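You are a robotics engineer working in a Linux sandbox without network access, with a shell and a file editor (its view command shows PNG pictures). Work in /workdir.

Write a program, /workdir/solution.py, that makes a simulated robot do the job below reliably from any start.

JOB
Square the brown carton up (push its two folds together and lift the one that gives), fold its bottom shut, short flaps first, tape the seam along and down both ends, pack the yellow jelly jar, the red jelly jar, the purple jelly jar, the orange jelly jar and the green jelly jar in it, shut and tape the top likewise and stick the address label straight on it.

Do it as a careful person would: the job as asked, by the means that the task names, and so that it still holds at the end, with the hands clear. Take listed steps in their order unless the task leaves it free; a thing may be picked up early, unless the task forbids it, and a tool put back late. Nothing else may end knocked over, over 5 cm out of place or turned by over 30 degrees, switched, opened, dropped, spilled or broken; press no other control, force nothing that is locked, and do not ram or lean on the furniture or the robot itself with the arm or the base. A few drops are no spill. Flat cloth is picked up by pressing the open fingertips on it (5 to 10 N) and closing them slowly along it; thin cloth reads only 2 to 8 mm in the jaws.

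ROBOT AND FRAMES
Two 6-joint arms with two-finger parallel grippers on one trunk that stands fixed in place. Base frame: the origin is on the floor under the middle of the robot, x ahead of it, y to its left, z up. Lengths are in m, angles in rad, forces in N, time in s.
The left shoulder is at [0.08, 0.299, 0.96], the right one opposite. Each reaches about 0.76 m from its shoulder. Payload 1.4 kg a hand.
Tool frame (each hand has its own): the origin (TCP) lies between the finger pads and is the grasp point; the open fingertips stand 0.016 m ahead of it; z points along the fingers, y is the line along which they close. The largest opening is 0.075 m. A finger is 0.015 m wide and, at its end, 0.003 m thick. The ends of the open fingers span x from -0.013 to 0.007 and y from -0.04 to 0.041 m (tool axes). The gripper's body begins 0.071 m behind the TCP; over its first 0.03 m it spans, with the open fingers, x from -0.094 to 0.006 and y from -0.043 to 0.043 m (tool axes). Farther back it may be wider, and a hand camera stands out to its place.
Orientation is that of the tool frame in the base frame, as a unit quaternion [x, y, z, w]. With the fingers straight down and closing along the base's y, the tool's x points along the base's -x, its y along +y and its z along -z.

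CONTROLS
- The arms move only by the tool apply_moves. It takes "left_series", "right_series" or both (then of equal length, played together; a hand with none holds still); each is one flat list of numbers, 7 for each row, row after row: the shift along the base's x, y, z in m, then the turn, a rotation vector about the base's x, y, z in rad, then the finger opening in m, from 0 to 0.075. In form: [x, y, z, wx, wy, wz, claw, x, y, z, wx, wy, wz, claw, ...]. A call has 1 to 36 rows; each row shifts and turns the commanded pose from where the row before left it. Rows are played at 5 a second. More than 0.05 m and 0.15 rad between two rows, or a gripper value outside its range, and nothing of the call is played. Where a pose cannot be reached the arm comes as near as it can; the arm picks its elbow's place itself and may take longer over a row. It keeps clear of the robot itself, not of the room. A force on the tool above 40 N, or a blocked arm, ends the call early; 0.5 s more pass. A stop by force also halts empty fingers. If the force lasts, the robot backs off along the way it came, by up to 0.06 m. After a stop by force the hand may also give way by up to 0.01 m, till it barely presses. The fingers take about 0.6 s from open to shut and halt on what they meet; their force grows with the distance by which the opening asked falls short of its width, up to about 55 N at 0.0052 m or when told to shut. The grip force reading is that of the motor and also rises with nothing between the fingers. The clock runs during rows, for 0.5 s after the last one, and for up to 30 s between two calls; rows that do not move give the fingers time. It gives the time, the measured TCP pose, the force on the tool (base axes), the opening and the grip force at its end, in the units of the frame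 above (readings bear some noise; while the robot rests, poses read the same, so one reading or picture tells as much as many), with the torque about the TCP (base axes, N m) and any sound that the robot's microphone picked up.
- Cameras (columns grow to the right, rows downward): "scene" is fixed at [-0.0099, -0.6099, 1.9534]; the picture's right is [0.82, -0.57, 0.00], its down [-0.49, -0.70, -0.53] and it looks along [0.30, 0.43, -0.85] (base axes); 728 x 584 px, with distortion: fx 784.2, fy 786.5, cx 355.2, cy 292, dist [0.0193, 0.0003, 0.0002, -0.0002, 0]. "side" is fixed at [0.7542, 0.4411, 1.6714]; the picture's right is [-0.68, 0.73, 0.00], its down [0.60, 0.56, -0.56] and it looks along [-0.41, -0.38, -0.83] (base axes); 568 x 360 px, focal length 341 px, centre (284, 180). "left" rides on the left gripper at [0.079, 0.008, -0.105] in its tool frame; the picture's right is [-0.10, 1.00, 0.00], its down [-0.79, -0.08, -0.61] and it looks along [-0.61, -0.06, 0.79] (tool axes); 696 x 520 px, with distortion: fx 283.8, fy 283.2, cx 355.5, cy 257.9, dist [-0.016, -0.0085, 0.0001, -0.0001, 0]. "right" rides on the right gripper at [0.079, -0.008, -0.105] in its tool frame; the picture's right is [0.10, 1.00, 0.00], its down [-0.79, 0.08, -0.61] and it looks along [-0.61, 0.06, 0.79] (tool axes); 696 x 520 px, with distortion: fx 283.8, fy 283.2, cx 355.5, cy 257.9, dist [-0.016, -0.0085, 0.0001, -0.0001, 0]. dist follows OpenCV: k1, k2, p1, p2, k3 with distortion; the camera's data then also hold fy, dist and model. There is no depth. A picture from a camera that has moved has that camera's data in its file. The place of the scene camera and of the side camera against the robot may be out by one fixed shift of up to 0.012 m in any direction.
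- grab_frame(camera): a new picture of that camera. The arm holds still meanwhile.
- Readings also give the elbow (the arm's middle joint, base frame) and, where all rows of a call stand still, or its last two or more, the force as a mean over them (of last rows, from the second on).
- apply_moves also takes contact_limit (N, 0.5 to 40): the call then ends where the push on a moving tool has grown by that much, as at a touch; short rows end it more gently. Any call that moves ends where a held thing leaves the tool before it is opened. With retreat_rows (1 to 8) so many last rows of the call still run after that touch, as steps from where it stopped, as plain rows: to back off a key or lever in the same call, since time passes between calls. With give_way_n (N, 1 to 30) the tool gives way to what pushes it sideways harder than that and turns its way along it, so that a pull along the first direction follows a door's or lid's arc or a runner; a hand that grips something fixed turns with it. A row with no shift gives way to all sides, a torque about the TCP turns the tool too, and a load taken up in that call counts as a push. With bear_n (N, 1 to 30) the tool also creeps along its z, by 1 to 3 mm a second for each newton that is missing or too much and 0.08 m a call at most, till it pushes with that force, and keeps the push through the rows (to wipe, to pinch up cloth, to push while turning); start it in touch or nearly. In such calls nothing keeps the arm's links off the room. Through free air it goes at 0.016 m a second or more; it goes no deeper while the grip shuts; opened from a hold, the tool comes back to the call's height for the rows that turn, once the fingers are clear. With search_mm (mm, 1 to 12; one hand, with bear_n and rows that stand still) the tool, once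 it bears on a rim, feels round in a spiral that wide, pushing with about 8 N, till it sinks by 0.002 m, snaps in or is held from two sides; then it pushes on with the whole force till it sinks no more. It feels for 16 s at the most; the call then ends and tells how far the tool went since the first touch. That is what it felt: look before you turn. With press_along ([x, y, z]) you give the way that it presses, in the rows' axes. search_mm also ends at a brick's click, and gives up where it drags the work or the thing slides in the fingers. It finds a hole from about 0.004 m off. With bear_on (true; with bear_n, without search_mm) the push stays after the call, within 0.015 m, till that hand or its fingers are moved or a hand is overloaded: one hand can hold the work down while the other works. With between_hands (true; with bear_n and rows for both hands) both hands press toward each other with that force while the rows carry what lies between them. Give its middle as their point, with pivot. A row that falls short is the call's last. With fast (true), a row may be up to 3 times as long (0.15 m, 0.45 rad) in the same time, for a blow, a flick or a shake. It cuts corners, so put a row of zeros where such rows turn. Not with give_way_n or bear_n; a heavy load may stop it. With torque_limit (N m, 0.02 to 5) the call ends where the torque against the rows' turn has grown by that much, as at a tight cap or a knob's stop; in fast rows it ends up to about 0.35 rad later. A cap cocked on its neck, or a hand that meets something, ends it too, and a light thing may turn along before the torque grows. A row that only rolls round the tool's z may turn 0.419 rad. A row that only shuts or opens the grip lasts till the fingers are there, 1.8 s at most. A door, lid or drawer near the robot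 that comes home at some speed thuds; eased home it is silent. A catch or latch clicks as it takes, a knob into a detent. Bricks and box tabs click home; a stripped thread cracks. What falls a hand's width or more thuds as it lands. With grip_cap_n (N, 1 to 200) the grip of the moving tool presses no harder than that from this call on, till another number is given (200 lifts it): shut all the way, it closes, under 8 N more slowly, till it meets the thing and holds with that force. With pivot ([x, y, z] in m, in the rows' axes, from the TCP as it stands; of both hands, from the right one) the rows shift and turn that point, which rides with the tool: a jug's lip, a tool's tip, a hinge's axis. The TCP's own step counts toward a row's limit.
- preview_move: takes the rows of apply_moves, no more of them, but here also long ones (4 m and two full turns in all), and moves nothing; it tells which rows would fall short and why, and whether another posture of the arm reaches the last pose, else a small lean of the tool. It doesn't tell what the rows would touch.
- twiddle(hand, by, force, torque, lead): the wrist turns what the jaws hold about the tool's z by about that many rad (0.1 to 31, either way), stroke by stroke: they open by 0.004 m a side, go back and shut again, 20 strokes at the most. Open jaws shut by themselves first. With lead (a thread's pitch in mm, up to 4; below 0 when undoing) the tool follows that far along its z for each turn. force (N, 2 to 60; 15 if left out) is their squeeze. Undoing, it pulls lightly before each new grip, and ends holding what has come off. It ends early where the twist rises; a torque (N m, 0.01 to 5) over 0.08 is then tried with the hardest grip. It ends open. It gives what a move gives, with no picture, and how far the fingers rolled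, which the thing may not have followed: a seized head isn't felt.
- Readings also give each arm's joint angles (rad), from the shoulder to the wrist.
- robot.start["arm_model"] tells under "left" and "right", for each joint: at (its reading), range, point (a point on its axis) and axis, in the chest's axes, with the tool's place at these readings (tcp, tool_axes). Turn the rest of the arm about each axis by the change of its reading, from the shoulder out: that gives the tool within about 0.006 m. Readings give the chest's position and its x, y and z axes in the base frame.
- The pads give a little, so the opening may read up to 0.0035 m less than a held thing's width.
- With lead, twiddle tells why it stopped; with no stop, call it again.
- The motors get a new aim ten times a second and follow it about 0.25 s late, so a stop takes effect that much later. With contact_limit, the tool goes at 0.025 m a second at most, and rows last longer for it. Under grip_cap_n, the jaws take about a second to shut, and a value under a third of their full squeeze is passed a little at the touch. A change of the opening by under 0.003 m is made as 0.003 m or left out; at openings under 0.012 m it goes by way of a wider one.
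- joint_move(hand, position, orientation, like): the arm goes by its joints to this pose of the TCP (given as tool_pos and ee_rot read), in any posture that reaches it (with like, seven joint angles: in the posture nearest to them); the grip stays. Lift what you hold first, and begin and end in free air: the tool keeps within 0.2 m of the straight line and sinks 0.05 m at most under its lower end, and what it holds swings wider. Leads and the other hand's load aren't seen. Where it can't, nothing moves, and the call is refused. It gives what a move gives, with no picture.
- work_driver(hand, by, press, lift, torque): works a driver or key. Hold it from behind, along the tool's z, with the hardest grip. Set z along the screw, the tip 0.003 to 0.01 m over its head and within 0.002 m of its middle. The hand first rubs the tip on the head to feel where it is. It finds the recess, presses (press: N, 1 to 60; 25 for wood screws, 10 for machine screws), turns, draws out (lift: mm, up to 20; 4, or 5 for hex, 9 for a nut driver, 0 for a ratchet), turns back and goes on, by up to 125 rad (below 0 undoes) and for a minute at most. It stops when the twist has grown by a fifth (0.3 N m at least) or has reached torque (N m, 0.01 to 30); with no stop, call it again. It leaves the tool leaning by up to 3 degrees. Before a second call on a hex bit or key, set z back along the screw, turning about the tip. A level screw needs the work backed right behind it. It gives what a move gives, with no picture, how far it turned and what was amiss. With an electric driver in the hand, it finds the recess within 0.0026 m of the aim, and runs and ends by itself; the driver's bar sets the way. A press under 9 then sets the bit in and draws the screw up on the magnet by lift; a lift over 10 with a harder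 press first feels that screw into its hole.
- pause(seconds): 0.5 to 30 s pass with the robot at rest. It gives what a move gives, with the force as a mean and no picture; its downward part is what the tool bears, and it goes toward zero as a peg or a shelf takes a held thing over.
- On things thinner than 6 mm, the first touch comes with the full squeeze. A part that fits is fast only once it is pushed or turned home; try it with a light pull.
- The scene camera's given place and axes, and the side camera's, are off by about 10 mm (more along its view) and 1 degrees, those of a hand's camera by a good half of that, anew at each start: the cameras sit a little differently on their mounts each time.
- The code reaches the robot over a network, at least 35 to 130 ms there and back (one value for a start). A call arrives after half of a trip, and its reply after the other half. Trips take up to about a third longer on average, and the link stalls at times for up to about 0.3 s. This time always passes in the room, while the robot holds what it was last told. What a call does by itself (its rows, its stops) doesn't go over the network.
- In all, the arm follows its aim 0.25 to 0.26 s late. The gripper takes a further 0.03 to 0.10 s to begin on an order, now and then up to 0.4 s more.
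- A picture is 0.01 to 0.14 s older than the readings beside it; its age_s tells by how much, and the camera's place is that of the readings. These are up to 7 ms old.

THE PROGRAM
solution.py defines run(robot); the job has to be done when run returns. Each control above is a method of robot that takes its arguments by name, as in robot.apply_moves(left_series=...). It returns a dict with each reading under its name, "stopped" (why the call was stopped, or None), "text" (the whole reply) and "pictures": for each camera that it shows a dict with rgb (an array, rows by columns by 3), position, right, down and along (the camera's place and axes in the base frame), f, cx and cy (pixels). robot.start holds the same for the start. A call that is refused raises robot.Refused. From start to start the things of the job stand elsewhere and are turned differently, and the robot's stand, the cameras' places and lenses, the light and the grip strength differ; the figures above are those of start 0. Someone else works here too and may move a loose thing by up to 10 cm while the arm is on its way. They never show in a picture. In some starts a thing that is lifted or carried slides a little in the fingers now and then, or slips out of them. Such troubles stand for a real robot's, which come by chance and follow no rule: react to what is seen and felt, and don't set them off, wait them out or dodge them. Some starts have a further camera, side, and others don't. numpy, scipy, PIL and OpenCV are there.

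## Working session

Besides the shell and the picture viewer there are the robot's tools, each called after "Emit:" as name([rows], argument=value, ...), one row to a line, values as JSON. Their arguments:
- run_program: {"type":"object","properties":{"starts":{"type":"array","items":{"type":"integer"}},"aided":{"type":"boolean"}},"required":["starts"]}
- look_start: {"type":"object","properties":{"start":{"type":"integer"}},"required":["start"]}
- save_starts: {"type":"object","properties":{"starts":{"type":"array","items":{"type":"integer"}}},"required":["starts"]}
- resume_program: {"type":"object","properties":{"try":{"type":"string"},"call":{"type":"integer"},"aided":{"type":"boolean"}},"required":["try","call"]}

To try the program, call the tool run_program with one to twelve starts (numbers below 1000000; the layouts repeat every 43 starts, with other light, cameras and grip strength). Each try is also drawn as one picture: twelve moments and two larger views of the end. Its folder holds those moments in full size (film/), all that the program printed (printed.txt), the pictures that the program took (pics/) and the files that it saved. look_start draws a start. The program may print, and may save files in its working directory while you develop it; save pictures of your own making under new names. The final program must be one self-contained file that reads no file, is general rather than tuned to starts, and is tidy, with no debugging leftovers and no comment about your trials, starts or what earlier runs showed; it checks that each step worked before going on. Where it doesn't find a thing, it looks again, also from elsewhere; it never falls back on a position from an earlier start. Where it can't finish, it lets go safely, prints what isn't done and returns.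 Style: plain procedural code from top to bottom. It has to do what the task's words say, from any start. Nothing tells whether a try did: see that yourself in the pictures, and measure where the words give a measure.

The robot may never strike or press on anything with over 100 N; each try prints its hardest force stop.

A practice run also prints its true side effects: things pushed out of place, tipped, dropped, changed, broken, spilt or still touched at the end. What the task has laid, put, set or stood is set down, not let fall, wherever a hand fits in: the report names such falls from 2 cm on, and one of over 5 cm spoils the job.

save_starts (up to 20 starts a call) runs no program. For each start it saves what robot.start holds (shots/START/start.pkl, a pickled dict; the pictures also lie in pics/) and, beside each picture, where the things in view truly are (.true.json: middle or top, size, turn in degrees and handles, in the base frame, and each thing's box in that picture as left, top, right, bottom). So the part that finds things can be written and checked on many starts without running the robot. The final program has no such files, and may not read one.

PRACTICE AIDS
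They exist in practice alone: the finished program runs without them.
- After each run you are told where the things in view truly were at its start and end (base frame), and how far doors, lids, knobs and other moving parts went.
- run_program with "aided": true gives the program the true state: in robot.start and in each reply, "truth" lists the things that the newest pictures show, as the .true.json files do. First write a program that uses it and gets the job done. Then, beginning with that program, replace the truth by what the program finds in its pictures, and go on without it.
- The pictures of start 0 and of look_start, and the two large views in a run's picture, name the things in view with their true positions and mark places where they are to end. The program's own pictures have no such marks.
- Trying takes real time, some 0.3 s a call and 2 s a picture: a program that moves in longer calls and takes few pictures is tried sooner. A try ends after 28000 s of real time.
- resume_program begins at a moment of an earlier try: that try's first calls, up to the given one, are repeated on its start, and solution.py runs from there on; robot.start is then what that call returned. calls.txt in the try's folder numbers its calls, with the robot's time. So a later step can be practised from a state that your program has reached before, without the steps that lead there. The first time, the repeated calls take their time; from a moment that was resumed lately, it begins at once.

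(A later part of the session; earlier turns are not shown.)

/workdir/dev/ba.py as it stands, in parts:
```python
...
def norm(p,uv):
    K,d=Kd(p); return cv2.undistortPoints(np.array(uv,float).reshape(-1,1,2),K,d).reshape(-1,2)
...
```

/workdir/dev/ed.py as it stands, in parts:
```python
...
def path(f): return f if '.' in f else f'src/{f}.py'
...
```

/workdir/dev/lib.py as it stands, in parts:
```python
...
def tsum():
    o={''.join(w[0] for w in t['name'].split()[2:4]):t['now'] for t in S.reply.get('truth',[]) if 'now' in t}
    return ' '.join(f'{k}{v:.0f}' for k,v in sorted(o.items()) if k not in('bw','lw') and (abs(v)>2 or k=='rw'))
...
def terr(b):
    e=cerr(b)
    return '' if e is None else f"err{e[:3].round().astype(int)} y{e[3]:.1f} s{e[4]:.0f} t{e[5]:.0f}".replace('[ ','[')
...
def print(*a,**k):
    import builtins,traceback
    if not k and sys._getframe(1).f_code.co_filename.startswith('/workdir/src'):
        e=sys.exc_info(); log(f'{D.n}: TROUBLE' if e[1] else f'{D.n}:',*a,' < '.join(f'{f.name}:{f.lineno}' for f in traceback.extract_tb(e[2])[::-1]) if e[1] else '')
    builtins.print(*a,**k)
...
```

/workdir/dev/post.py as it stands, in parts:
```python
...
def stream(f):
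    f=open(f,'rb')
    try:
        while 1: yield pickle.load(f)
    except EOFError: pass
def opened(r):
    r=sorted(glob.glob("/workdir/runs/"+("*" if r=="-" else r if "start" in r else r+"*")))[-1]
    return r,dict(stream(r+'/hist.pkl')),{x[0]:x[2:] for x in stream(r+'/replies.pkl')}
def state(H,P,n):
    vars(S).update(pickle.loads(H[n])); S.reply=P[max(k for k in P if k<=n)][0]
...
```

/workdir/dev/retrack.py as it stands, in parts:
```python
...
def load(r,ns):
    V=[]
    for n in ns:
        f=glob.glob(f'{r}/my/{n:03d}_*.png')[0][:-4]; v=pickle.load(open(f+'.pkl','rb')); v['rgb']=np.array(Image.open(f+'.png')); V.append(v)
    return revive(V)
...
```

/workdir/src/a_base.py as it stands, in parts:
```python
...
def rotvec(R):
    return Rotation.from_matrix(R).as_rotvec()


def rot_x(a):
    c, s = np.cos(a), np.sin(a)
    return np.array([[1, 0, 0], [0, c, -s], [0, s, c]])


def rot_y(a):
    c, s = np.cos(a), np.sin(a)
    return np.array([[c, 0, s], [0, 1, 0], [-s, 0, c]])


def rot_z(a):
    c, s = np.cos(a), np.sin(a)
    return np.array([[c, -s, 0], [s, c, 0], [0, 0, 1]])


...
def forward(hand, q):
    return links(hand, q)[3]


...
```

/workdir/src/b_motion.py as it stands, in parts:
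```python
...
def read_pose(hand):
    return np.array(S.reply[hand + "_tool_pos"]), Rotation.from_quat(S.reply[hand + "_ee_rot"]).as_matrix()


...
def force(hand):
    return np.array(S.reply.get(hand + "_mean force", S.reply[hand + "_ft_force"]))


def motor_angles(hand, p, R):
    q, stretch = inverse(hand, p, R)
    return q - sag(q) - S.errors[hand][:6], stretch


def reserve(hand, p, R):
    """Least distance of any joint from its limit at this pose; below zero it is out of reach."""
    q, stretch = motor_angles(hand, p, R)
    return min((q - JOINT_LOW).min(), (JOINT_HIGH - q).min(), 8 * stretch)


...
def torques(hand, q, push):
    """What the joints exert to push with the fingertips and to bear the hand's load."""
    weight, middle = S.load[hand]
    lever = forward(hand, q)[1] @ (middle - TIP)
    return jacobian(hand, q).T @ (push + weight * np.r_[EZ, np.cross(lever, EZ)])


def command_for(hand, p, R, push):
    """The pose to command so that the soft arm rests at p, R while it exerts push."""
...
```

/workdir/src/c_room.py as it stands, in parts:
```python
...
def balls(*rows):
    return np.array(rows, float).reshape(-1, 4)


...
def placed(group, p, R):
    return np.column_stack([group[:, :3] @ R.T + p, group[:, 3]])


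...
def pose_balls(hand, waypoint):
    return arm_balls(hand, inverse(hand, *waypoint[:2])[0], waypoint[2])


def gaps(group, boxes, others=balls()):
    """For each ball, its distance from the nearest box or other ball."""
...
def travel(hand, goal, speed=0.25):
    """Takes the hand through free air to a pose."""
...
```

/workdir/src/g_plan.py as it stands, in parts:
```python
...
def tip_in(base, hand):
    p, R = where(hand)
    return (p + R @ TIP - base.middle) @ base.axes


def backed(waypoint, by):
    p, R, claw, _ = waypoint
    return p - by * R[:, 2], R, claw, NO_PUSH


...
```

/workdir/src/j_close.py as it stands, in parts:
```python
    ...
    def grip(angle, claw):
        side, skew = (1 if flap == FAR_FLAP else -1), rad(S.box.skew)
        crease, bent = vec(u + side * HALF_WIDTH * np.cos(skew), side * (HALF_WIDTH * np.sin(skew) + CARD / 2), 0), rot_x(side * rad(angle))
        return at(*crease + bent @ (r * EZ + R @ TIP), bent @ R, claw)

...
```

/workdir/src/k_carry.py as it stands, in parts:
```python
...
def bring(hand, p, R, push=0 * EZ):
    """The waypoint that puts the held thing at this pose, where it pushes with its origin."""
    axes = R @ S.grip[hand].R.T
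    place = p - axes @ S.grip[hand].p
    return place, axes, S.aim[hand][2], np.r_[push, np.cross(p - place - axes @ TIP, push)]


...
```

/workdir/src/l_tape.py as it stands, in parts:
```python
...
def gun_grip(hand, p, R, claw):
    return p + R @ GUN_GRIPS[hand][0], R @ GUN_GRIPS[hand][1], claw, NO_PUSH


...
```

```bash
cd /workdir && grep -h -i "blocked" runs/*/log.txt | cut -c1-170 | grep -v TROUBLE | grep -v "L\[0.3[67]" | head -12; cat > /tmp/a.py <<'EOF'
import sys; sys.path.insert(0,'/workdir/dev')
from post import *
import lib
r,H,P=opened('124_start1'); r='/workdir/runs/124_start1'; H=dict(stream(r+'/hist.pkl')); P={x[0]:x[2:] for x in stream(r+'/replies.pkl')}
state(H,P,379)
for h in HANDS:
    c=command_for(h,*S.aim[h][:2],NO_PUSH); p,R=read_pose(h)
    print(h,(c[0]-p)*1000,np.linalg.norm(c[0]-p),np.degrees(np.linalg.norm(rotvec(c[1]@R.T))),np.degrees(S.trim[h]),p)
print(P[380][0]['left_tool_pos'],P[380][0]['time_s'],P[379][0]['time_s'])
for run,n in (('124_start0',301),('124_start19',461),('124_start23',301),('124_start35',563),('124_start0',309)):
    r,H,P=opened(run); state(H,P,n)
    out=[]
    lib.play=lambda rows: out.append(rows)
    S.adrift=set()
    lib.travel(LEFT,bring(LEFT,*HANDOVER))
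    rows=out[0][LEFT]; cs=np.array([command_for(LEFT,p,R,push)[0] for p,R,c,push in rows]); ps=np.array([r[0] for r in rows])
    print(run,len(rows),P[n+1][0]['stopped'] and P[n+1][0]['stopped'][:20],'lag',(np.linalg.norm(cs[1:]-ps[:-1],axis=1)*1000).round()[-14:])
EOF
python3 /tmp/a.py
```

```text
#29 [40] R[0.279 -0.205 0.898] e[12 14 -2] r10 F[3 1 0] o22 g56 STOP stopped in row 4 (right hand): the arm was blocked (forearm on the robot's body) right hand out of re
#96 [157] fold L[0.408 0.056 0.936] e[-1 0 -1] r0 F[1 0 0] o75 g0 R[0.379 -0.047 0.92 ] e[-2 -2 -4] r1 F[0 1 2] o0 g43 STOP stopped in row 2 (right hand): the arm was blo
#206 [376] roll L[0.57 0.249 1.086] e[0 0 0] r0 F[0 0 -3] o22 g56 R[0.396 -0.04 0.93 ] e[-2 -2 -4] r1 F[-1 -1 -1] o40 g0 STOP stopped in row 8 (right hand): the arm was b
left [-3.461  2.528 53.644] 0.05381504981632516 12.124636165046049 [-0.316  0.492 -0.51  -0.268  0.534  0.019] [ 0.365 -0.044  1.091]
right [0.513 1.763 4.874] 0.0052086297258795025 0.6549163141841976 [0. 0. 0. 0. 0. 0.] [ 0.421 -0.034  1.075]
[0.3642, -0.0443, 1.0695] 726.9 724.6
124_start0 26 stopped in row 26 (l lag [78. 79. 56. 58. 58. 59. 58. 51. 52. 52. 53. 54. 54. 54.]
124_start19 30 stopped in row 30 (l lag [73. 74. 75. 76. 77. 77. 52. 53. 55. 56. 57. 57. 58. 58.]
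124_start23 20 stopped in row 20 (l lag [56. 53. 56. 58. 61. 63. 66. 60. 62. 63. 63. 64. 64. 64.]
124_start35 21 None lag [42. 38. 40. 43. 45. 48. 50. 46. 48. 49. 50. 50. 51. 51.]
124_start0 3 None lag [71. 71.]
```

```bash
cd /workdir && cat > /tmp/a.py <<'EOF'
import sys; sys.path.insert(0,'/workdir/dev')
from post import *
rows=[]
for r in sorted(glob.glob('/workdir/runs/1[12]*')):
    if not os.path.exists(r+'/replies.pkl'): continue
    ok=True
    for x in stream(r+'/replies.pkl'):
        n,cmd,rep=x[:3]
        if rep['stopped'] or any('reach' in k for k in rep): ok=False
        if not ok: continue
        for h in HANDS:
            p,R=np.array(rep[h+'_tool_pos']),Rotation.from_quat(rep[h+'_ee_rot']).as_matrix(); c,Rc=cmd[h]
            rows.append((os.path.basename(r),n,x[3] if len(x)>3 else '',h,np.linalg.norm(p-c)*1000,np.degrees(np.linalg.norm(rotvec(R@Rc.T))),np.linalg.norm(rep[h+'_ft_force']),np.linalg.norm(rep[h+'_torque'])))
for key in (5,4):
    seen=set()
    for x in sorted(rows,key=lambda x:-x[key]):
        k=(x[2],x[3],round(x[key]))
        if k in seen: continue
        seen.add(k); print(x[:4],np.round(x[4:],1))
        if len(seen)>11: break
    print()
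print('low force')
seen=set()
for x in sorted([x for x in rows if x[6]<8],key=lambda x:-x[4]):
    k=(x[2],x[3],round(x[4]))
    if k in seen: continue
    seen.add(k); print(x[:4],np.round(x[4:],1))
    if len(seen)>7: break
EOF
python3 /tmp/a.py
```

```text
('114_start17', 208, 'roll', 'right') [48.9 28.6 15.9  1.9]
('114_start17', 199, 'roll', 'right') [48.8 26.3 10.   1.8]
('114_start17', 190, 'roll', 'right') [42.9 22.8 10.6  1.5]
('115_start17', 200, 'tape_end_wal', 'right') [101.9  20.9  16.1   0.2]
('115_start17', 201, 'settle', 'right') [102.   20.9  16.    0.2]
('115_start17', 204, 'roll', 'right') [102.   20.9  16.1   0.2]
('114_start17', 190, 'roll', 'left') [102.5  20.9  21.    0.4]
('115_start17', 199, 'press_top', 'right') [101.   20.4  15.1   0.2]
('114_start17', 199, 'roll', 'left') [98.9 20.2 20.9  0.6]
('114_start17', 191, 'roll', 'left') [92.8 19.2 21.3  0.5]
('114_start17', 192, 'tape_end_wal', 'left') [92.6 19.  20.5  0.5]
('114_start17', 193, 'settle', 'left') [92.6 19.  20.1  0.5]

('114_start17', 190, 'roll', 'left') [102.5  20.9  21.    0.4]
('115_start17', 201, 'settle', 'right') [102.   20.9  16.    0.2]
('115_start17', 204, 'roll', 'right') [102.   20.9  16.1   0.2]
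('115_start17', 200, 'tape_end_wal', 'right') [101.9  20.9  16.1   0.2]
('115_start17', 199, 'press_top', 'right') [101.   20.4  15.1   0.2]
('114_start17', 199, 'roll', 'left') [98.9 20.2 20.9  0.6]
('113_start0', 119, 'fold', 'left') [94.4 18.5 15.2  0.1]
('114_start17', 133, 'settle', 'left') [94.3 18.4 16.7  0.1]
('114_start17', 126, 'travel', 'left') [93.4 18.  17.5  0.1]
('114_start17', 127, 'fold', 'left') [93.4 18.  16.4  0.1]
('114_start17', 121, 'let_go_of_fl', 'left') [93.  18.  16.6  0.1]
('114_start17', 119, 'ease', 'left') [92.8 17.7 18.3  0.2]

low force
('112_start0', 82, 'fold_right_f', 'right') [76.5 15.3  7.5  0.1]
('124_start19', 263, 'settle', 'right') [74.8 16.5  7.4  1.1]
('112_start0', 84, 'let_go_of_fl', 'right') [73.5 14.6  7.2  0.1]
('112_start0', 94, 'fold', 'right') [72.8 14.5  7.9  0.1]
('112_start0', 96, 'settle', 'right') [72.7 14.5  7.7  0.1]
('124_start35', 397, 'settle', 'right') [70.7 13.   5.9  0.2]
('111_start0', 94, 'straddle_sho', 'right') [70.1 13.7  7.5  0.1]
('124_start35', 396, 'settle', 'right') [68.  12.2  7.1  0.4]
```

```bash
cd /workdir && cat > /tmp/a.py <<'EOF'
import sys; sys.path.insert(0,'/workdir/dev')
from post import *
import itertools
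r,H,P=opened('124_start0'); state(H,P,270)
gL=S.grip[LEFT]; loadL=S.load[LEFT]; heldL=S.held[LEFT]
state(H,P,265); gR=S.grip[RIGHT]; loadR=S.load[RIGHT]
S.errors[LEFT][:]=0; S.errors[RIGHT][:]=0
S.load={LEFT:loadL,RIGHT:loadR}; S.held={h:balls() for h in HANDS}
def ev(x,y,z,yaw,pitch,roll):
    A=rot_z(rad(yaw))@rot_y(rad(pitch))@rot_x(rad(roll)); p=vec(x,y,z)-A@(-0.22,0.0335,0)
    res=1; offs=[]; B={}
    for h in HANDS:
        w=gun_grip(h,p,A,0.06)
        res=min(res,reserve(h,*w[:2]),reserve(h,*backed(w,0.08)[:2]))
        if res<0.12: return None
        q=motor_angles(h,*w[:2])[0]; give=torques(h,q,NO_PUSH)*(1/STIFFNESS+FLEX)
        res=min(res,(q+give-JOINT_LOW).min(),(JOINT_HIGH-q-give).min())
        c=forward(h,q+give); m=forward(h,q)
        offs+=[np.linalg.norm(c[0]-m[0])*1000,np.degrees(np.linalg.norm(rotvec(c[1]@m[1].T)))]
        B[h]=pose_balls(h,w); B[h+'b']=pose_balls(h,backed(w,0.08))
    gun=placed(GUN_BALLS,p,A)
    allb=np.vstack([*B.values()])
    low=min((allb[:,2]-allb[:,3]).min(),(gun[:,2]-gun[:,3]).min())
    rob=gaps(allb,ROBOT_BOXES).min()
    return res,*offs,low,rob,gaps(B[LEFT][:32],[],B[RIGHT]).min()
print(np.round(ev(0.39,-0.03,1.07,8,5,90),3))
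out=[]
for x,y,z,yaw,pitch,roll in itertools.product((0.36,0.4,0.44,0.48),(-0.08,-0.03,0.02),(1.05,1.1,1.15,1.2,1.25),(-12,0,12,24),(-70,-55,-40,-25,20,35,50,65),(75,90,105)):
    e=ev(x,y,z,yaw,pitch,roll)
    if e and e[5]>0.93 and e[6]>0.02: out.append(((x,y,z,yaw,pitch,roll),e))
print(len(out))
for o in sorted(out,key=lambda o:max(o[1][1],o[1][3]))[:8]: print(o[0],np.round(o[1],2))
print()
for o in sorted([o for o in out if o[1][0]>0.25 and o[0][5]==90],key=lambda o:max(o[1][1],o[1][3]))[:12]: print(o[0],np.round(o[1],2))
EOF
python3 /tmp/a.py
```

```text
[ 0.386 54.275 12.225 28.539  7.885  1.     0.086  0.017]
727
(0.48, -0.03, 1.2, 0, 65, 90) [ 0.13 37.5   9.37 30.07  6.77  0.97  0.11  0.02]
(0.36, 0.02, 1.2, 12, 65, 90) [ 0.14 38.58  9.3  27.18  6.58  0.97  0.11  0.02]
(0.36, -0.03, 1.2, 24, 65, 105) [ 0.15 38.62  8.8  24.92  6.3   0.97  0.09  0.02]
(0.4, 0.02, 1.2, 12, 65, 90) [ 0.18 38.7   9.38 27.9   6.53  0.97  0.11  0.02]
(0.4, -0.03, 1.2, -12, 65, 75) [ 0.14 38.84  9.6  26.46  6.41  0.97  0.11  0.02]
(0.4, -0.03, 1.2, 24, 65, 105) [ 0.14 38.94  8.93 26.01  6.29  0.97  0.1   0.02]
(0.36, -0.03, 1.2, -12, 65, 75) [ 0.15 39.1   9.6  25.74  6.43  0.97  0.1   0.02]
(0.4, 0.02, 1.25, -12, 50, 75) [ 0.18 39.55 10.88 32.37  7.51  1.    0.11  0.02]

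(0.4, 0.02, 1.2, 12, 50, 90) [ 0.25 45.41 10.78 29.85  7.25  1.    0.11  0.02]
(0.4, 0.02, 1.15, 12, 50, 90) [ 0.25 45.88 10.81 29.76  7.26  0.95  0.11  0.02]
(0.44, 0.02, 1.2, 12, 50, 90) [ 0.29 45.94 10.93 30.69  7.21  1.    0.12  0.02]
(0.44, 0.02, 1.15, 12, 50, 90) [ 0.29 46.37 10.95 30.65  7.23  0.95  0.12  0.02]
(0.36, 0.02, 1.15, 24, 50, 90) [ 0.39 46.48  9.66 26.06  6.62  0.95  0.07  0.02]
(0.48, 0.02, 1.15, 12, 50, 90) [ 0.32 47.08 11.07 31.81  7.22  0.95  0.12  0.02]
(0.4, -0.08, 1.25, 0, 50, 90) [ 0.26 47.14 10.97 26.41  6.93  1.    0.09  0.02]
(0.36, -0.03, 1.1, 24, 35, 90) [ 0.27 47.69  9.27 23.14  6.61  0.93  0.05  0.02]
(0.36, -0.03, 1.2, 12, 50, 90) [ 0.35 47.72 10.38 25.63  6.79  1.    0.08  0.02]
(0.36, 0.02, 1.25, 24, 35, 90) [ 0.28 47.78  9.86 26.93  7.07  0.99  0.06  0.02]
(0.36, 0.02, 1.05, 24, 20, 90) [ 0.25 47.84  9.87 25.16  7.32  0.93  0.05  0.02]
(0.36, -0.08, 1.2, 0, 50, 90) [ 0.26 47.84 10.87 25.48  6.94  1.    0.08  0.02]
```

```bash
cd /workdir && for s in 0 23 35; do echo == $s; grep -E ' roll |tape |TROUBLE|room' runs/124_start$s/log.txt | grep -v '^#' | cut -c1-130 | awk -v s=$s '{n=$1+0; if((s==0&&n>240&&n<300)||(s==23&&n>262&&n<297)||(s==35&&((n>410&&n<441)||(n>535&&n<559)))) print}'; done
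```

```text
== 0
248: roll [124. 1. -42.] h[1 -6 -1]r[1 -5 -6] err[-1 1 1] y0.2 s-0 t90
249: roll [124. -1. -31.] h[0 -6 -2]r[1 -5 -5] err[-1 1 1] y0.2 s-0 t90 rip
250: roll [127. -0. -5.] h[1 -6 -2]r[3 -4 -5] err[-1 1 1] y0.2 s-0 t90
251: roll [88. -0. 21.] h[3 -6 -1]r[3 -3 -5] err[-1 1 1] y0.2 s-0 t90
252: roll [94. 0. 16.] h[2 -6 -2]r[1 -6 -7] err[-1 1 1] y0.2 s-0 t90 rip
253: roll [79. 0. 15.] h[2 -6 -2]r[1 -5 -5] err[-1 1 1] y0.2 s-0 t90 rip
254: roll [60. 2. 15.] h[3 -6 -1]r[2 -5 -5] err[-1 1 1] y0.2 s-0 t90 rip
255: roll [39. 2. 15.] h[3 -6 -2]r[3 -5 -6] err[-1 1 1] y0.2 s-0 t90 rip
256: roll [18. 2. 15.] h[3 -6 -2]r[2 -5 -6] err[-1 1 1] y0.2 s-0 t90 rip
257: roll [14. 2. 32.] h[3 -5 -1]r[3 -4 -6] err[-1 1 1] y0.2 s-0 t90
258: roll [ 66. 2. 118.] h[3 -7 -3]r[4 -4 -6] err[-1 1 1] y0.2 s-0 t90 snap
284: roll [-126. 3. -41.] h[1 0 2]r[2 -2 -8] err[0 0 1] y0.6 s-0 t90
285: roll [-123. 2. -32.] h[1 1 3]r[3 -5 -7] err[0 0 1] y0.6 s-0 t90 rip
286: roll [-125. 4. -4.] h[1 3 2]r[1 -6 -8] err[0 0 1] y0.6 s-0 t90
287: roll [-94. 4. 16.] h[1 3 2]r[3 -3 -7] err[0 0 1] y0.6 s-0 t90
288: roll [-94. 2. 16.] h[0 3 3]r[2 -1 -8] err[0 0 1] y0.6 s-0 t90 rip
289: roll [-83. 5. 17.] h[0 2 3]r[2 -3 -8] err[0 0 1] y0.6 s-0 t90
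294: roll [-43. 5. 17.] h[0 2 3]r[2 -2 -6] err[0 0 1] y0.6 s-0 t90 rip
295: roll [-2. 7. 17.] h[0 2 3]r[2 -3 -7] err[0 0 1] y0.6 s-0 t90 rip, rip
296: roll [41. 7. 17.] h[-1 2 3]r[1 -1 -6] err[0 0 1] y0.6 s-0 t90 rip
297: roll [52. -1. 31.] h[-2 2 3]r[-1 -1 -7] err[0 0 1] y0.6 s-0 t90
298: roll [ 4. 2. 124.] h[-1 3 4]r[0 -2 -5] err[0 0 1] y0.6 s-0 t90 snap
== 23
282: roll [-128. 3. -44.] h[-2 -2 -1]r[-2 -2 -9] err[1 1 0] y-0.1 s-1 t90
283: roll [-126. 2. -36.] h[-2 -1 -1]r[-1 -4 -9] err[1 1 0] y-0.1 s-1 t90 rip
284: roll [-123. 3. -7.] h[-1 -3 0]r[0 -6 -9] err[1 1 0] y-0.1 s-1 t90 rip
285: roll [-90. 8. 20.] h[-3 -1 0]r[-1 -1 -9] err[1 1 0] y-0.1 s-1 t90
286: roll [-91. 6. 19.] h[-2 -1 0]r[ 0 -2 -11] err[1 1 0] y-0.1 s-1 t90
287: roll [-82. 8. 18.] h[-2 -1 0]r[-2 0 -10] err[1 1 0] y-0.1 s-1 t90
292: roll [-39. 9. 18.] h[-1 -1 0]r[-2 -1 -9] err[1 1 0] y-0.1 s-1 t90
293: roll [ 2. 7. 19.] h[-2 -2 1]r[ 0 -2 -11] err[1 1 0] y-0.1 s-1 t90 snap
294: roll [45. 8. 19.] h[-2 -1 1]r[-2 -3 -9] err[1 1 0] y-0.1 s-1 t90
295: roll [52. -1. 27.] h[-3 -2 0]r[-2 0 -8] err[1 1 0] y-0.1 s-1 t90
296: roll [ 2. 0. 120.] h[-2 0 1]r[-2 0 -10] err[1 1 0] y-0.1 s-1 t90
296: TROUBLE shut and tape: the tape did not stick along the seam end_strip:123 < tape_left_half:188 < shut_and_tape:100 < persist
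== 35
411: roll [131. 1. -49.] h[-5 -1 27]r[-5 -2 30] err[1 1 2] y1.7 s-1 t90
412: roll [127. 2. -31.] h[-8 -3 27]r[-6 -9 25] err[1 1 2] y1.7 s-1 t90
413: roll [136. -1. -27.] h[-5 0 26]r[-4 -3 29] err[1 1 2] y1.7 s-1 t90
416: roll [129. -5. -49.] h[-4 -1 27]r[-4 -4 30] err[1 1 2] y1.7 s-1 t90
417: roll [126. -4. -32.] h[-7 -2 26]r[-7 -9 25] err[1 1 2] y1.7 s-1 t90
418: roll [134. -7. -24.] h[-5 0 26]r[-5 -3 28] err[1 1 2] y1.7 s-1 t90
425: roll [129. 7. -49.] h[-4 -1 27]r[-5 -4 28] err[1 1 2] y1.7 s-1 t90
426: roll [127. 10. -33.] h[-7 -3 27]r[-6 -7 24] err[1 1 2] y1.7 s-1 t90
427: roll [137. 9. -26.] h[-4 -1 27]r[-4 -5 29] err[1 1 2] y1.7 s-1 t90
430: roll [129. -16. -51.] h[-5 0 27]r[-3 -2 27] err[1 1 2] y1.7 s-1 t90
431: roll [126. -14. -36.] h[-8 -2 27]r[-5 -8 25] err[1 1 2] y1.7 s-1 t90
432: roll [134. -16. -29.] h[-4 0 27]r[-4 -4 30] err[1 1 2] y1.7 s-1 t90
438: roll [128. 16. -47.] h[-4 -2 27]r[-5 -3 28] err[1 1 2] y1.7 s-1 t90
439: roll [127. 18. -32.] h[-7 -3 26]r[-6 -6 26] err[1 1 2] y1.7 s-1 t90
440: roll [137. 16. -27.] h[-9 -2 28]r[-7 -1 17] err[1 1 2] y1.7 s-1 t90
440: TROUBLE shut and tape: the tape did not stick tape_end_wall:101 < begin_strip:111 < tape_right_half:170 < shut_and_tape:95 < 
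544: roll [-127. 4. -40.] h[-5 -1 5]r[-4 -2 -9] err[1 -1 2] y-0.8 s1 t90
545: roll [-124. 1. -31.] h[-5 -2 6]r[-5 -9 -9] err[1 0 2] y-0.8 s1 t90 rip
546: roll [-125. 4. -2.] h[-6 -2 6]r[-1 -8 -9] err[1 0 2] y-0.8 s1 t90 rip
547: roll [-91. 8. 22.] h[-6 0 6]r[-4 -2 -10] err[1 0 2] y-0.8 s1 t90 rip
548: roll [-94. 5. 21.] h[-7 0 6]r[-6 -1 -12] err[1 0 2] y-0.8 s1 t90
549: roll [-84. 9. 22.] h[-7 -1 6]r[-4 -2 -11] err[1 0 2] y-0.8 s1 t90
554: roll [-43. 11. 21.] h[-6 0 5]r[-5 -2 -10] err[1 0 2] y-0.8 s1 t90
555: roll [-1. 10. 23.] h[-8 -1 6]r[-4 -3 -11] err[1 0 2] y-0.8 s1 t90
556: roll [41. 11. 23.] h[-7 -1 6]r[-6 -5 -9] err[1 0 2] y-0.8 s1 t90 snap
557: roll [53. -2. 31.] h[-8 -1 5]r[-5 -3 -8] err[1 0 2] y-0.8 s1 t90
558: roll [ 4. -0. 126.] h[-8 -1 6]r[-6 -3 -10] err[1 0 2] y-0.8 s1 t90
558: TROUBLE shut and tape: the tape did not stick along the seam end_strip:123 < tape_left_half:188 < shut_and_tape:100 < persist
```

```bash
cd /workdir && cat z.sh; ./z.sh 0.62 124_start0/239 124_start0/240 124_start0/241 124_start0/276 124_start0/277 124_start0/278; for s in 0 1 19 23 29 35; do echo -n "$s: "; grep -E ' roll ' runs/124_start$s/log.txt | grep -v '^#' | grep -E 'roll \[-?12[0-9]\. +-?[0-9]+\. +-3[0-9]' | sed -E 's/ err.*//; s/roll \[([-0-9]+)[^]]*\]/\1/' | tr '\n' ' ' | cut -c1-420; echo; done
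```

```text
#!/bin/bash
# z.sh scale file:l,t,r,b ...   (files in newest run's my/, or run/file)
R=$(ls -d /workdir/runs/* | sort -V | tail -1); python3 - $R "$@" <<'P'
import sys,glob
from PIL import Image,ImageDraw
R=sys.argv[1]; sc=float(sys.argv[2]); ims=[]
for a in sys.argv[3:]:
    f,_,b=a.partition(':')
    fs=sorted(glob.glob('/workdir/runs/'+f.split('/')[0]+'*/my/'+f.split('/')[1]+'*.png') if '/' in f else glob.glob(R+'/my/'+f+'*.png'))
    for f in fs:
        im=Image.open(f)
        if b: im=im.crop(tuple(map(int,b.split(','))))
        im=im.resize((int(im.width*sc),int(im.height*sc)),Image.LANCZOS); ImageDraw.Draw(im).text((2,2),f.split('/')[-1],fill='yellow'); ims.append(im)
x=y=h=0; pos=[]
for im in ims:
    if x and x+im.width>1500: x=0; y+=h; h=0
    pos.append((x,y)); x+=im.width; h=max(h,im.height)
o=Image.new('RGB',(max(p[0]+i.width for p,i in zip(pos,ims)),y+h))
for p,im in zip(pos,ims): o.paste(im,p)
o.save('/workdir/v/m.png')
P
0: 249: 124 h[0 -6 -2]r[1 -5 -5] 285: -123 h[1 1 3]r[3 -5 -7] 

1: 359: 125 h[1 -3 -2]r[2 -5 -7] 

19: 407: 126 h[-1 -1 -3]r[0 -4 -5] 445: -129 h[-9 0 5]r[-7 -3 2] 565: -127 h[-6 0 6]r[-7 -2 0] 

23: 248: 122 h[5 -2 6]r[7 -4 -5] 283: -126 h[-2 -1 -1]r[-1 -4 -9] 

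29: 274: 126 h[-1 -4 0]r[0 -6 0] 310: -124 h[0 1 2]r[1 -3 -7] 311: -121 h[0 0 4]r[3 -8 -5] 

35: 412: 127 h[-8 -3 27]r[-6 -9 25] 417: 126 h[-7 -2 26]r[-7 -9 25] 426: 127 h[-7 -3 27]r[-6 -7 24] 431: 126 h[-8 -2 27]r[-5 -8 25] 439: 127 h[-7 -3 26]r[-6 -6 26] 508: 128 h[-7 -3 -6]r[-6 -4 -10] 545: -124 h[-5 -2 6]r[-5 -9 -9] 689: -127 h[-6 -1 6]r[-4 -5 -8] 760: -127 h[-9 0 6]r[-6 -6 -7] 
```

View /workdir/v/m.png

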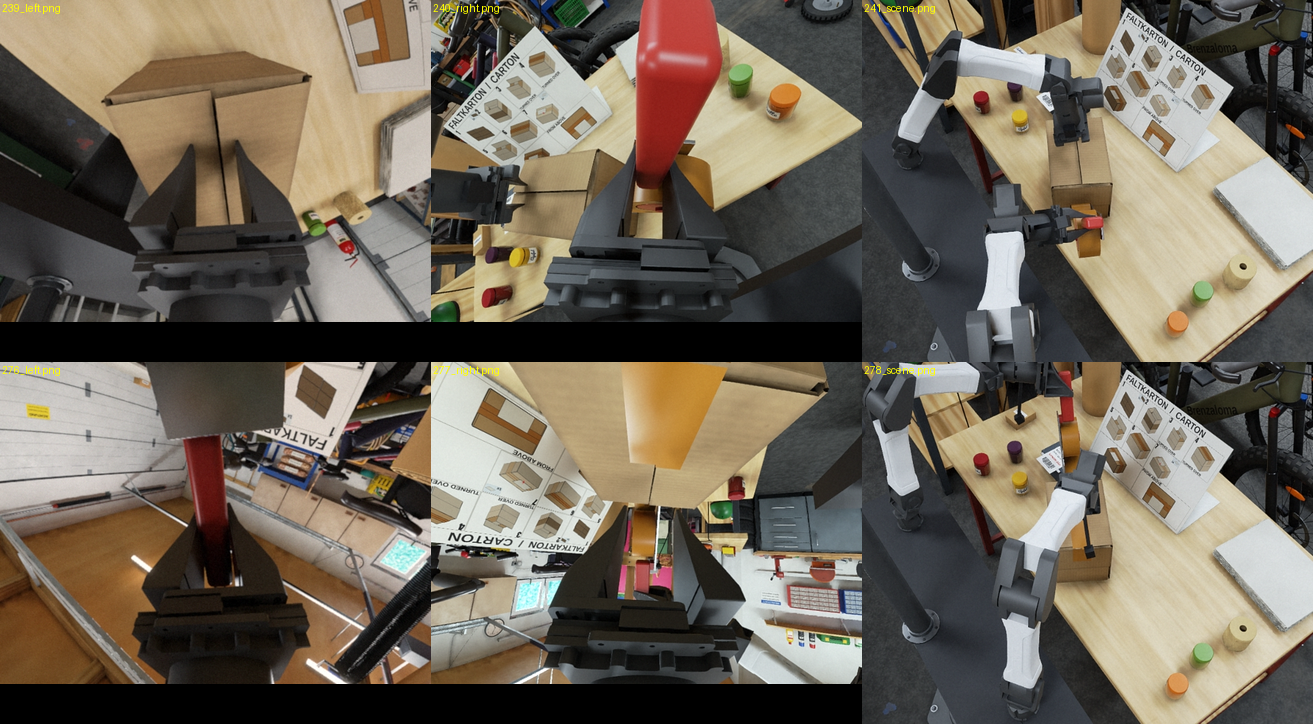

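```bash
cd /workdir && grep -h 'thing tape gun' runs/124_*/log.txt | cut -c1-70 | tr '\n' ';' ; echo; grep -h ' down ' runs/124_*/log.txt | grep 'r\[' | cut -c1-90 | tr '\n' ';'; echo; python3 dev/post.py 124_start0 336 350 | cut -c1-230; sed -n '/^335:/,/^368:/p' runs/124_start0/log.txt | cut -c1-200; python3 dev/post.py 124_start29 372 395 | cut -c1-230 | grep -E 'together|tip_over|settle'
```

```text
231: thing tape gun h[3 0 1]r[2 -1 1];343: thing tape gun h[4 0 -2]r[3 1 -2];389: thing tape gun h[0 3 -1]r[0 0 -1];539: thing tape gun h[2 1 0]r[1 0 0];226: thing tape gun h[0 1 1]r[0 -2 1];253: thing tape gun h[-4 -1 2]r[-4 -1 2];257: thing tape gun h[-1 -1 1]r[-1 -1 1];388: thing tape gun h[2 -1 0]r[4 -2 0];392: thing tape gun h[1 -4 0]r[2 0 0];490: thing tape gun h[3 -3 0]r[2 0 0];494: thing tape gun h[3 -1 0]r[2 -1 0];589: thing tape gun h[3 -3 0]r[4 0 0];654: thing tape gun h[4 -1 0]r[6 -2 0];658: thing tape gun h[3 -4 0]r[4 1 0];731: thing tape gun h[1 -1 0]r[0 0 0];448: thing tape gun h[0 -1 1]r[0 0 1];498: thing tape gun h[1 -1 1]r[1 -1 1];
319: down [ 0.9 0.3 -1.5] [-2.6 -0.2 -2.2] h[2 4 4]r[ 1 0 -17];514: down [-2.6 1.1 -1.5] [-0.5 1.1 -4.6] h[-12 -1 1]r[-12 3 -14];600: down [-4.7 1. -5.4] [-0.7 -0.5 0.3] h[-5 0 3]r[-5 2 0];445: down [1. 0.2 0.5] [ 0.4 1.1 -3.8] h[-2 0 3]r[ 0 0 -19];340: down [-1.9 2.9 -2.1] [-0.7 0.7 0.2] h[0 0 3]r[ 1 -2 -18];453: down [-22. 10.2 -33.2] [-2.7 -1.1 9.8] h[-5 -3 29]r[-2 -3 50];578: down [-0.9 0.5 -2.5] [-2.1 1.1 0.8] h[-2 -3 2]r[-1 -3 -17];720: down [ 0.766 -0.039 0.778] [-2. 0.2 -2.5] h[3 -2 2]r[ 5 -2 -20];790: down [ 1.6 0.7 -0.7] [0. 0.4 0.7] h[1 -2 4]r[ 3 1 -18];461: down [-1.7 1.1 -1.4] [-0.7 -0.2 -2.3] h[0 0 5]r[ 2 1 -16];512: down [-0.003 -0.512 -0.44 ] [-0.4 -0.3 -2.2] h[0 2 4]r[ 1 1 -17];
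336 travel L[-154 0 -19] e[2 0 2] r0 F[0 -2 2] o0 R[336 21 76] e[0 1 -2] r1 F[-1 0 0] o75 | err[-1 0 1] y0.5 s-0 t90 bb90 fb90 lb90
337 travel L[-155 0 -19] e[1 0 2] r0 F[1 0 0] o0 R[157 0 -19] e[0 0 2] r0 F[0 2 4] o0 | err[-1 0 1] y0.5 s-0 t90 bb90 fb90 lb90 rb90 rw88
342 together L[-138 0 -47] e[-2 0 4] r0 F[-1 -1 1] o0 R[138 1 -51] e[2 1 -1] r0 F[2 0 3] o0 | err[0 -1 2] y0.4 s-0 t90 bb90 fb90 lb90 rb90 rw88
343 settle L[-137 -1 -51] e[0 -1 -1] r0 F[-1 0 0] o0 R[137 0 -50] e[1 0 1] r0 F[1 1 2] o0 | err[0 -1 2] y0.4 s-0 t90 bb90 fb90 lb90 rb90 rw88
344 together L[-115 -1 -53] e[2 -1 -3] r1 F[-8 2 0] o0 R[115 0 -48] e[-1 0 3] r1 F[6 -2 3] o0 | err[-3 3 2] y-1.6 s-0 t90 bb90 fb90 lb90 rb90 rw88
345 together L[-67 -23 -99] e[1 1 1] r0 F[-4 -4 1] o0 R[134 84 -88] e[-3 -2 11] r1 F[6 3 2] o0 | err[-35 -34 2] y-30.6 s-0 t90 bb90 lb90 rb90 rw88
346 together L[49 263 153] e[-2 -3 -7] r1 F[-1 0 -2] o0 R[48 -42 155] e[-2 4 -5] r1 F[-4 0 -1] o0 | err[-8 30 -75] y-2.5 s-2 t90 bb90 fb90 lb90 rb90 rw88
347 travel L[-100 400 256] e[1 -1 1] r0 F[1 0 1] o75 | err[-8 30 -75] y-2.5 s-2 t90 bb90 fb90 rb90 rw88
348 travel R[-101 -149 256] e[-1 2 1] r1 F[1 1 2] o75 | err[-8 30 -75] y-2.5 s-2 t90 fb90 lb90 rb90 rw88
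335: see 0.61 (0.424,0.030) t0 y-118 s88 [92 92 93 89] | err[-1 0 1] y0.5 s-0 t90 bb90 fb90 lb90 rb90 rw88
335: tape left [22. 20. 20. 18. 17. 17. nan nan]
335: tape right [22. 24. 26. 29. 35. 39. nan nan]
335: STEP 3 turning the carton over 614 1874
341: see 0.56 (0.424,0.030) t0 y-118 s88 [92 92 93 89] | err[0 -1 2] y0.4 s-0 t90 bb90 fb90 lb90 rb90 rw88
352: see 0.28 (0.430,-0.008) t5 y-93 s90 [0 0 0 0] | err[-22 35 -119] y-5.8 s-2 t90 fb90 lb90 rb90 rw88
355: see 0.27 (0.314,0.045) t1 y-88 s90 [0 0 0 0] | err[-68 31 -7] y-0.8 s-2 t90 fb90 lb90 rb90 rw88
355: TROUBLE turn over: the carton is not to be seen see_carton:60 < tip_over:37 < turn_over:114 < persist:45
365: see 0.34 (0.421,0.006) t1 y-89 s106 [0 0 0 0] | err[-27 28 -112] y-1.9 s14 t90 fb90 lb90 rb90 rw88
368: see 0.33 (0.420,0.008) t1 y-92 s107 [0 0 0 0] | err[-33 28 -110] y-4.0 s15 t90 fb90 lb90 rb90 rw88
378 settle R[75 65 159] e[-1 -1 -2] r0 F[-1 0 0] o3 | err[-21 -56 37] y24.4 s4 t92 fb90 rb90 rw88
379 settle R[76 65 160] e[-1 -1 -1] r0 F[-1 0 -1] o3 | err[-21 -55 36] y24.4 s4 t92 fb90 rb90 rw88
380 settle R[76 65 160] e[0 -1 -2] r1 F[-5 -3 -2] o3 | err[-20 -56 38] y24.4 s4 t92 fb90 rb90 rw88
381 settle R[77 66 160] e[1 0 -1] r0 F[0 0 -1] o3 | err[-20 -56 39] y24.4 s4 t92 fb90 rb90 rw88
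382 settle R[77 66 161] e[1 0 0] r0 F[1 0 0] o3 | err[-20 -56 39] y24.4 s4 t92 fb90 rb90 rw88
```

```bash
cd /workdir && cat > /tmp/a.py <<'EOF'
import sys; sys.path.insert(0,'/workdir/dev')
from post import *
for s in (0,1,3,5,8,19,23,29,35):
    r=f'/workdir/runs/124_start{s}'; H=dict(stream(r+'/hist.pkl')); P={x[0]:x[2:] for x in stream(r+'/replies.pkl')}
    ns=sorted(n for n in P if n in H)
    k=[n for n in ns if P[n][1].startswith('straddle')][0]
    i=ns.index(k); 
    j=[n for n in ns[:i] if P[n][1]=='fold'][-5]
    print('== start',s)
    for n in [j,*[m for m in ns if j<m<k and P[m][1] in('travel',)],ns[i-1],k,ns[i+1]]+[m for m in ns if m>k and P[m][1].startswith('straddle')][1:2]:
        state(H,P,n); b=S.box; o=f'{n} {P[n][1][:6]} '
        for h in HANDS:
            t=tip_in(b,h); a=(S.aim[h][0]+S.aim[h][1]@TIP-b.middle)@b.axes
            if n==j and h==LEFT: continue
            if h==RIGHT or n>=k: o+=f"{h[0].upper()}{(t*1e3).round().astype(int)} e{((t-a)*1e3).round().astype(int)} F{(force(h)@b.axes).round().astype(int)} "
        if n==ns[i-1] or (s in (1,19,23,29) and n!=j and n<ns[i+1]): continue
        print(' '.join((o+'| '+terr(b)+' '+' '.join(x for x in tsum().split() if x[:2] in('lb','rb'))).split()).replace('[ ','['))
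EOF
python3 /tmp/a.py
```

```text
== start 0
154 fold R[78 6 -2] e[-1 2 3] F[-1 0 8] | err[-2 2 1] y0.5 s1 t90 lb52 rb100
159 stradd L[-17 -29 3] e[-13 -1 0] F[-2 -2 3] R[79 5 -5] e[0 1 0] F[-1 0 6] | err[-3 2 1] y0.5 s1 t90 lb94 rb108
160 stradd L[-16 -29 -4] e[-14 -1 1] F[-1 0 6] R[79 6 -5] e[0 1 0] F[-2 0 5] | err[-3 2 1] y0.5 s1 t90 lb94 rb108
167 stradd L[-1 -32 -15] e[1 -4 -10] F[-1 1 2] R[149 17 57] e[-1 -3 -3] F[0 -2 -1] | err[-4 3 1] y0.5 s1 t90 lb104 rb102
== start 1
264 fold R[75 2 -8] e[0 1 -2] F[-1 1 7] | err[-1 3 1] y-0.4 s1 t90 lb52 rb111
270 stradd L[-15 -31 -4] e[-13 -3 1] F[-2 -2 5] R[76 1 -9] e[1 1 -3] F[-1 0 6] | err[-1 3 1] y-0.4 s0 t90 lb94 rb111
277 stradd L[-3 -32 -15] e[-1 -4 -10] F[0 1 4] R[149 17 54] e[-1 -3 -6] F[-1 1 0] | err[-2 4 1] y-0.4 s0 t90 lb105 rb103
== start 3
149 fold R[74 6 -19] e[9 -5 -14] F[-1 1 4] | err[-18 4 -2] y-1.0 s3 t88 lb51 rb117
154 stradd L[-15 -32 11] e[-11 -4 8] F[-3 -3 6] R[78 6 -27] e[13 -4 -22] F[-1 0 5] | err[-42 2 1] y-4.0 s2 t90 lb76 rb116
155 stradd L[-15 -31 3] e[-13 -3 8] F[-1 -3 8] R[78 6 -27] e[13 -4 -21] F[-1 1 3] | err[-42 2 1] y-4.0 s2 t90 lb77 rb116
162 stradd L[-13 -30 1] e[-11 -2 6] F[-2 0 8] R[151 18 58] e[1 -2 -2] F[-1 -1 -2] | err[-41 1 1] y-4.0 s2 t90 lb86 rb92
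== start 5
309 fold R[65 0 -20] e[11 -9 -14] F[-1 0 4] | err[-18 9 1] y-3.5 s-1 t88 lb54 rb114
314 stradd L[-16 -23 7] e[-12 5 4] F[-2 2 6] R[65 1 -22] e[10 -9 -16] F[0 -1 4] | err[-18 7 0] y-2.5 s-1 t89 lb93 rb116
315 stradd L[-15 -24 -1] e[-13 4 4] F[-3 -1 6] R[65 0 -22] e[11 -9 -17] F[0 -1 4] | err[-18 7 0] y-2.5 s-1 t89 lb94 rb116
322 stradd L[-9 -28 -4] e[-7 0 1] F[0 3 6] R[151 17 58] e[1 -3 -2] F[-1 0 -1] | err[-19 10 1] y-3.5 s-1 t88 lb100 rb94
== start 8
286 fold R[60 -3 -22] e[11 -6 -17] F[-1 0 3] | err[-10 5 2] y-6.5 s0 t88 lb70 rb116
291 stradd L[-16 -24 10] e[-12 4 7] F[-2 0 5] R[59 -4 -22] e[10 -7 -17] F[0 -1 3] | err[-8 5 2] y-6.5 s-0 t89 lb91 rb117
292 stradd L[-15 -24 -2] e[-13 4 3] F[-2 -1 6] R[59 -4 -22] e[10 -7 -17] F[0 0 4] | err[-8 5 2] y-6.5 s-0 t89 lb97 rb117
299 stradd L[-8 -31 -4] e[-6 -3 0] F[-1 0 4] R[149 17 57] e[-1 -3 -3] F[0 0 -4] | err[-11 7 1] y-8.5 s-0 t90 lb97 rb96
== start 19
315 fold R[77 3 -1] e[-1 2 4] F[-1 1 6] | err[1 3 2] y-0.2 s-1 t90 lb55 rb99
321 stradd L[-15 -30 -6] e[-13 -2 -1] F[-1 -2 2] R[78 2 -6] e[0 2 -1] F[-2 0 6] | err[1 3 2] y-0.2 s-1 t90 lb95 rb108
328 stradd L[-5 -31 -11] e[-3 -3 -6] F[-2 0 2] R[148 18 56] e[-2 -2 -5] F[-1 1 0] | err[0 4 2] y-0.2 s-1 t90 lb100 rb98
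== start 23
152 fold R[81 11 -4] e[0 2 1] F[-1 0 7] | err[-1 2 0] y-0.5 s0 t90 lb52 rb103
158 stradd L[-18 -28 -3] e[-16 0 2] F[-2 -2 4] R[80 9 -6] e[-1 0 -1] F[-1 2 4] | err[-1 2 0] y-0.5 s0 t90 lb94 rb108
165 stradd L[-2 -32 -14] e[0 -4 -9] F[-1 1 3] R[150 15 57] e[0 -5 -3] F[0 0 -2] | err[-3 3 0] y-0.5 s0 t90 lb104 rb98
== start 29
181 fold R[74 12 -5] e[3 1 0] F[0 0 6] | err[1 -1 2] y-0.9 s-0 t88 lb62 rb106
187 stradd L[-17 -24 -5] e[-15 4 0] F[-3 -3 5] R[76 9 -13] e[4 -2 -8] F[0 1 5] | err[-5 -1 2] y-0.9 s-0 t88 lb99 rb116
194 stradd L[-4 -30 -10] e[-2 -2 -5] F[0 0 3] R[150 19 58] e[0 -1 -2] F[-2 2 0] | err[-4 -3 2] y-0.9 s-0 t89 lb102 rb100
== start 35
313 fold R[83 2 -5] e[1 -1 1] F[0 1 7] | err[2 4 1] y0.1 s0 t90 lb54 rb111
318 stradd L[-16 -29 1] e[-12 -1 -2] F[-1 0 2] R[82 2 -5] e[1 -1 1] F[0 0 6] | err[3 4 2] y0.1 s-0 t90 lb97 rb112
319 stradd L[-14 -29 -7] e[-12 -1 -2] F[-3 -4 3] R[82 2 -5] e[1 -1 1] F[0 1 6] | err[3 4 2] y0.1 s-0 t90 lb98 rb112
326 stradd L[-3 -31 -13] e[-1 -3 -8] F[0 0 3] R[148 19 58] e[-2 -1 -2] F[-1 0 -1] | err[3 4 2] y0.1 s-0 t90 lb103 rb105
```

```bash
cd /workdir && cat > /tmp/a.py <<'EOF'
import sys; sys.path.insert(0,'/workdir/dev')
from post import *
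for s in (0,1,3,5,8,19,29):
    r=f'/workdir/runs/124_start{s}'; H=dict(stream(r+'/hist.pkl')); P={x[0]:x[2:] for x in stream(r+'/replies.pkl')}
    ns=sorted(n for n in P if n in H)
    k=[n for n in ns if P[n][1].startswith('straddle')][0]
    i=ns.index(k); 
    F=[n for n in ns[:i] if P[n][1]=='fold']
    print('== start',s)
    for n in [F[-11],F[-8],F[-7],F[-6],F[-6]+1,F[-6]+2,F[-6]+3][:7 if s in (3,5) else 4]:
        state(H,P,n); b=S.box; o=f'{n} {P[n][1][:6]} '
        h=RIGHT; t=tip_in(b,h); a=(S.aim[h][0]+S.aim[h][1]@TIP-b.middle)@b.axes
        o+=f"{h[0].upper()}{(t*1e3).round().astype(int)} e{((t-a)*1e3).round().astype(int)} F{(force(h)@b.axes).round().astype(int)} "
        print(' '.join((o+'| '+terr(b)+' '+' '.join(x for x in tsum().split() if x[:2] in('lb','rb'))).split()).replace('[ ','['))
EOF
python3 /tmp/a.py
```

```text
== start 0
139 fold R[47 -38 -5] e[-1 1 4] F[1 -1 5] | err[7 0 1] y0.1 s-8 t89 lb49 rb101
143 fold R[74 6 12] e[1 1 0] F[3 -2 5] | err[5 1 1] y0.1 s-7 t90 lb49 rb74
144 fold R[70 8 9] e[0 3 6] F[1 1 8] | err[6 1 1] y0.1 s-7 t90 lb49 rb79
145 fold R[69 8 -1] e[-1 3 5] F[0 0 7] | err[7 1 1] y0.1 s0 t90 lb49 rb99
== start 1
249 fold R[49 -38 -11] e[1 1 -1] F[1 -2 4] | err[3 -2 1] y0.8 s-6 t87 lb52 rb107
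253 fold R[74 4 9] e[1 -1 -2] F[0 0 5] | err[3 -2 1] y0.8 s-6 t89 lb52 rb84
254 fold R[72 7 3] e[2 2 0] F[2 -2 8] | err[4 -2 1] y0.8 s-6 t90 lb52 rb93
255 fold R[68 7 -2] e[-2 2 3] F[-1 0 7] | err[4 -2 1] y0.8 s0 t90 lb52 rb98
== start 3
134 fold R[48 -37 -7] e[-1 2 3] F[2 -1 4] | err[9 0 1] y-0.1 s-7 t89 lb50 rb103
138 fold R[76 5 12] e[3 0 0] F[2 -1 5] | err[7 2 1] y0.9 s-7 t90 lb50 rb73
139 fold R[70 7 8] e[0 2 5] F[2 1 9] | err[7 2 1] y0.9 s-7 t90 lb50 rb84
140 fold R[70 7 -2] e[0 2 4] F[-1 0 7] | err[7 2 1] y0.9 s0 t90 lb50 rb102
141 ease R[69 7 -2] e[-1 2 4] F[-2 0 7] | err[7 2 1] y0.9 s0 t90 lb50 rb102
142 let_go R[69 7 -2] e[0 2 3] F[-1 0 6] | err[6 3 0] y0.9 s0 t90 lb50 rb103
143 let_go R[73 4 -8] e[3 -1 -2] F[-1 0 6] | err[-6 8 -5] y-1.1 s0 t88 lb50 rb108
== start 5
294 fold R[52 -41 -10] e[4 -2 -1] F[2 -2 3] | err[0 1 0] y0.2 s-2 t89 lb53 rb108
298 fold R[79 0 4] e[6 -5 -8] F[1 0 4] | err[0 1 0] y0.2 s-2 t89 lb53 rb97
299 fold R[75 1 1] e[5 -4 -2] F[-1 1 6] | err[-1 2 0] y0.2 s-2 t90 lb53 rb97
300 fold R[70 3 -1] e[1 -2 4] F[-1 -1 6] | err[-1 2 0] y0.2 s0 t90 lb53 rb99
301 ease R[71 2 -3] e[1 -3 3] F[-2 1 6] | err[-1 2 -1] y0.2 s0 t90 lb53 rb101
302 let_go R[76 -1 -11] e[6 -6 -6] F[0 0 5] | err[-13 10 -1] y-1.8 s0 t88 lb53 rb111
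303 let_go R[76 -1 -11] e[6 -6 -6] F[-1 0 5] | err[-13 10 -1] y-1.8 s0 t88 lb53 rb111
== start 8
268 fold R[38 -36 6] e[-10 3 16] F[0 0 3] | err[0 -2 2] y-0.5 s-1 t85 lb58 rb92
272 fold R[74 3 9] e[2 -2 -3] F[1 0 2] | err[-3 -3 2] y0.5 s-1 t87 lb58 rb92
273 fold R[74 3 0] e[4 -2 -3] F[1 -3 5] | err[-3 -4 2] y0.5 s-1 t89 lb58 rb101
274 fold R[72 4 -7] e[2 -1 -1] F[-2 0 6] | err[-4 -5 2] y0.5 s0 t90 lb58 rb108
== start 19
300 fold R[47 -39 -7] e[-1 0 2] F[1 -1 4] | err[8 1 2] y-0.5 s-5 t88 lb55 rb104
304 fold R[74 3 12] e[2 -2 0] F[1 0 5] | err[7 3 2] y-0.5 s-4 t88 lb55 rb77
305 fold R[71 5 7] e[1 0 3] F[1 1 8] | err[8 2 2] y-0.5 s-5 t90 lb55 rb83
306 fold R[67 8 1] e[-2 3 6] F[1 1 8] | err[9 2 2] y-0.5 s0 t90 lb55 rb94
== start 29
166 fold R[47 -37 -5] e[-1 2 4] F[-2 1 4] | err[10 1 2] y-1.1 s-3 t90 lb54 rb102
170 fold R[75 7 14] e[2 2 2] F[1 1 5] | err[8 0 2] y-1.1 s-2 t90 lb54 rb72
171 fold R[71 10 9] e[0 5 6] F[1 -1 7] | err[8 0 2] y-1.1 s-3 t90 lb54 rb81
172 fold R[68 12 3] e[-2 7 9] F[0 0 8] | err[9 0 2] y-1.1 s0 t90 lb54 rb93
```

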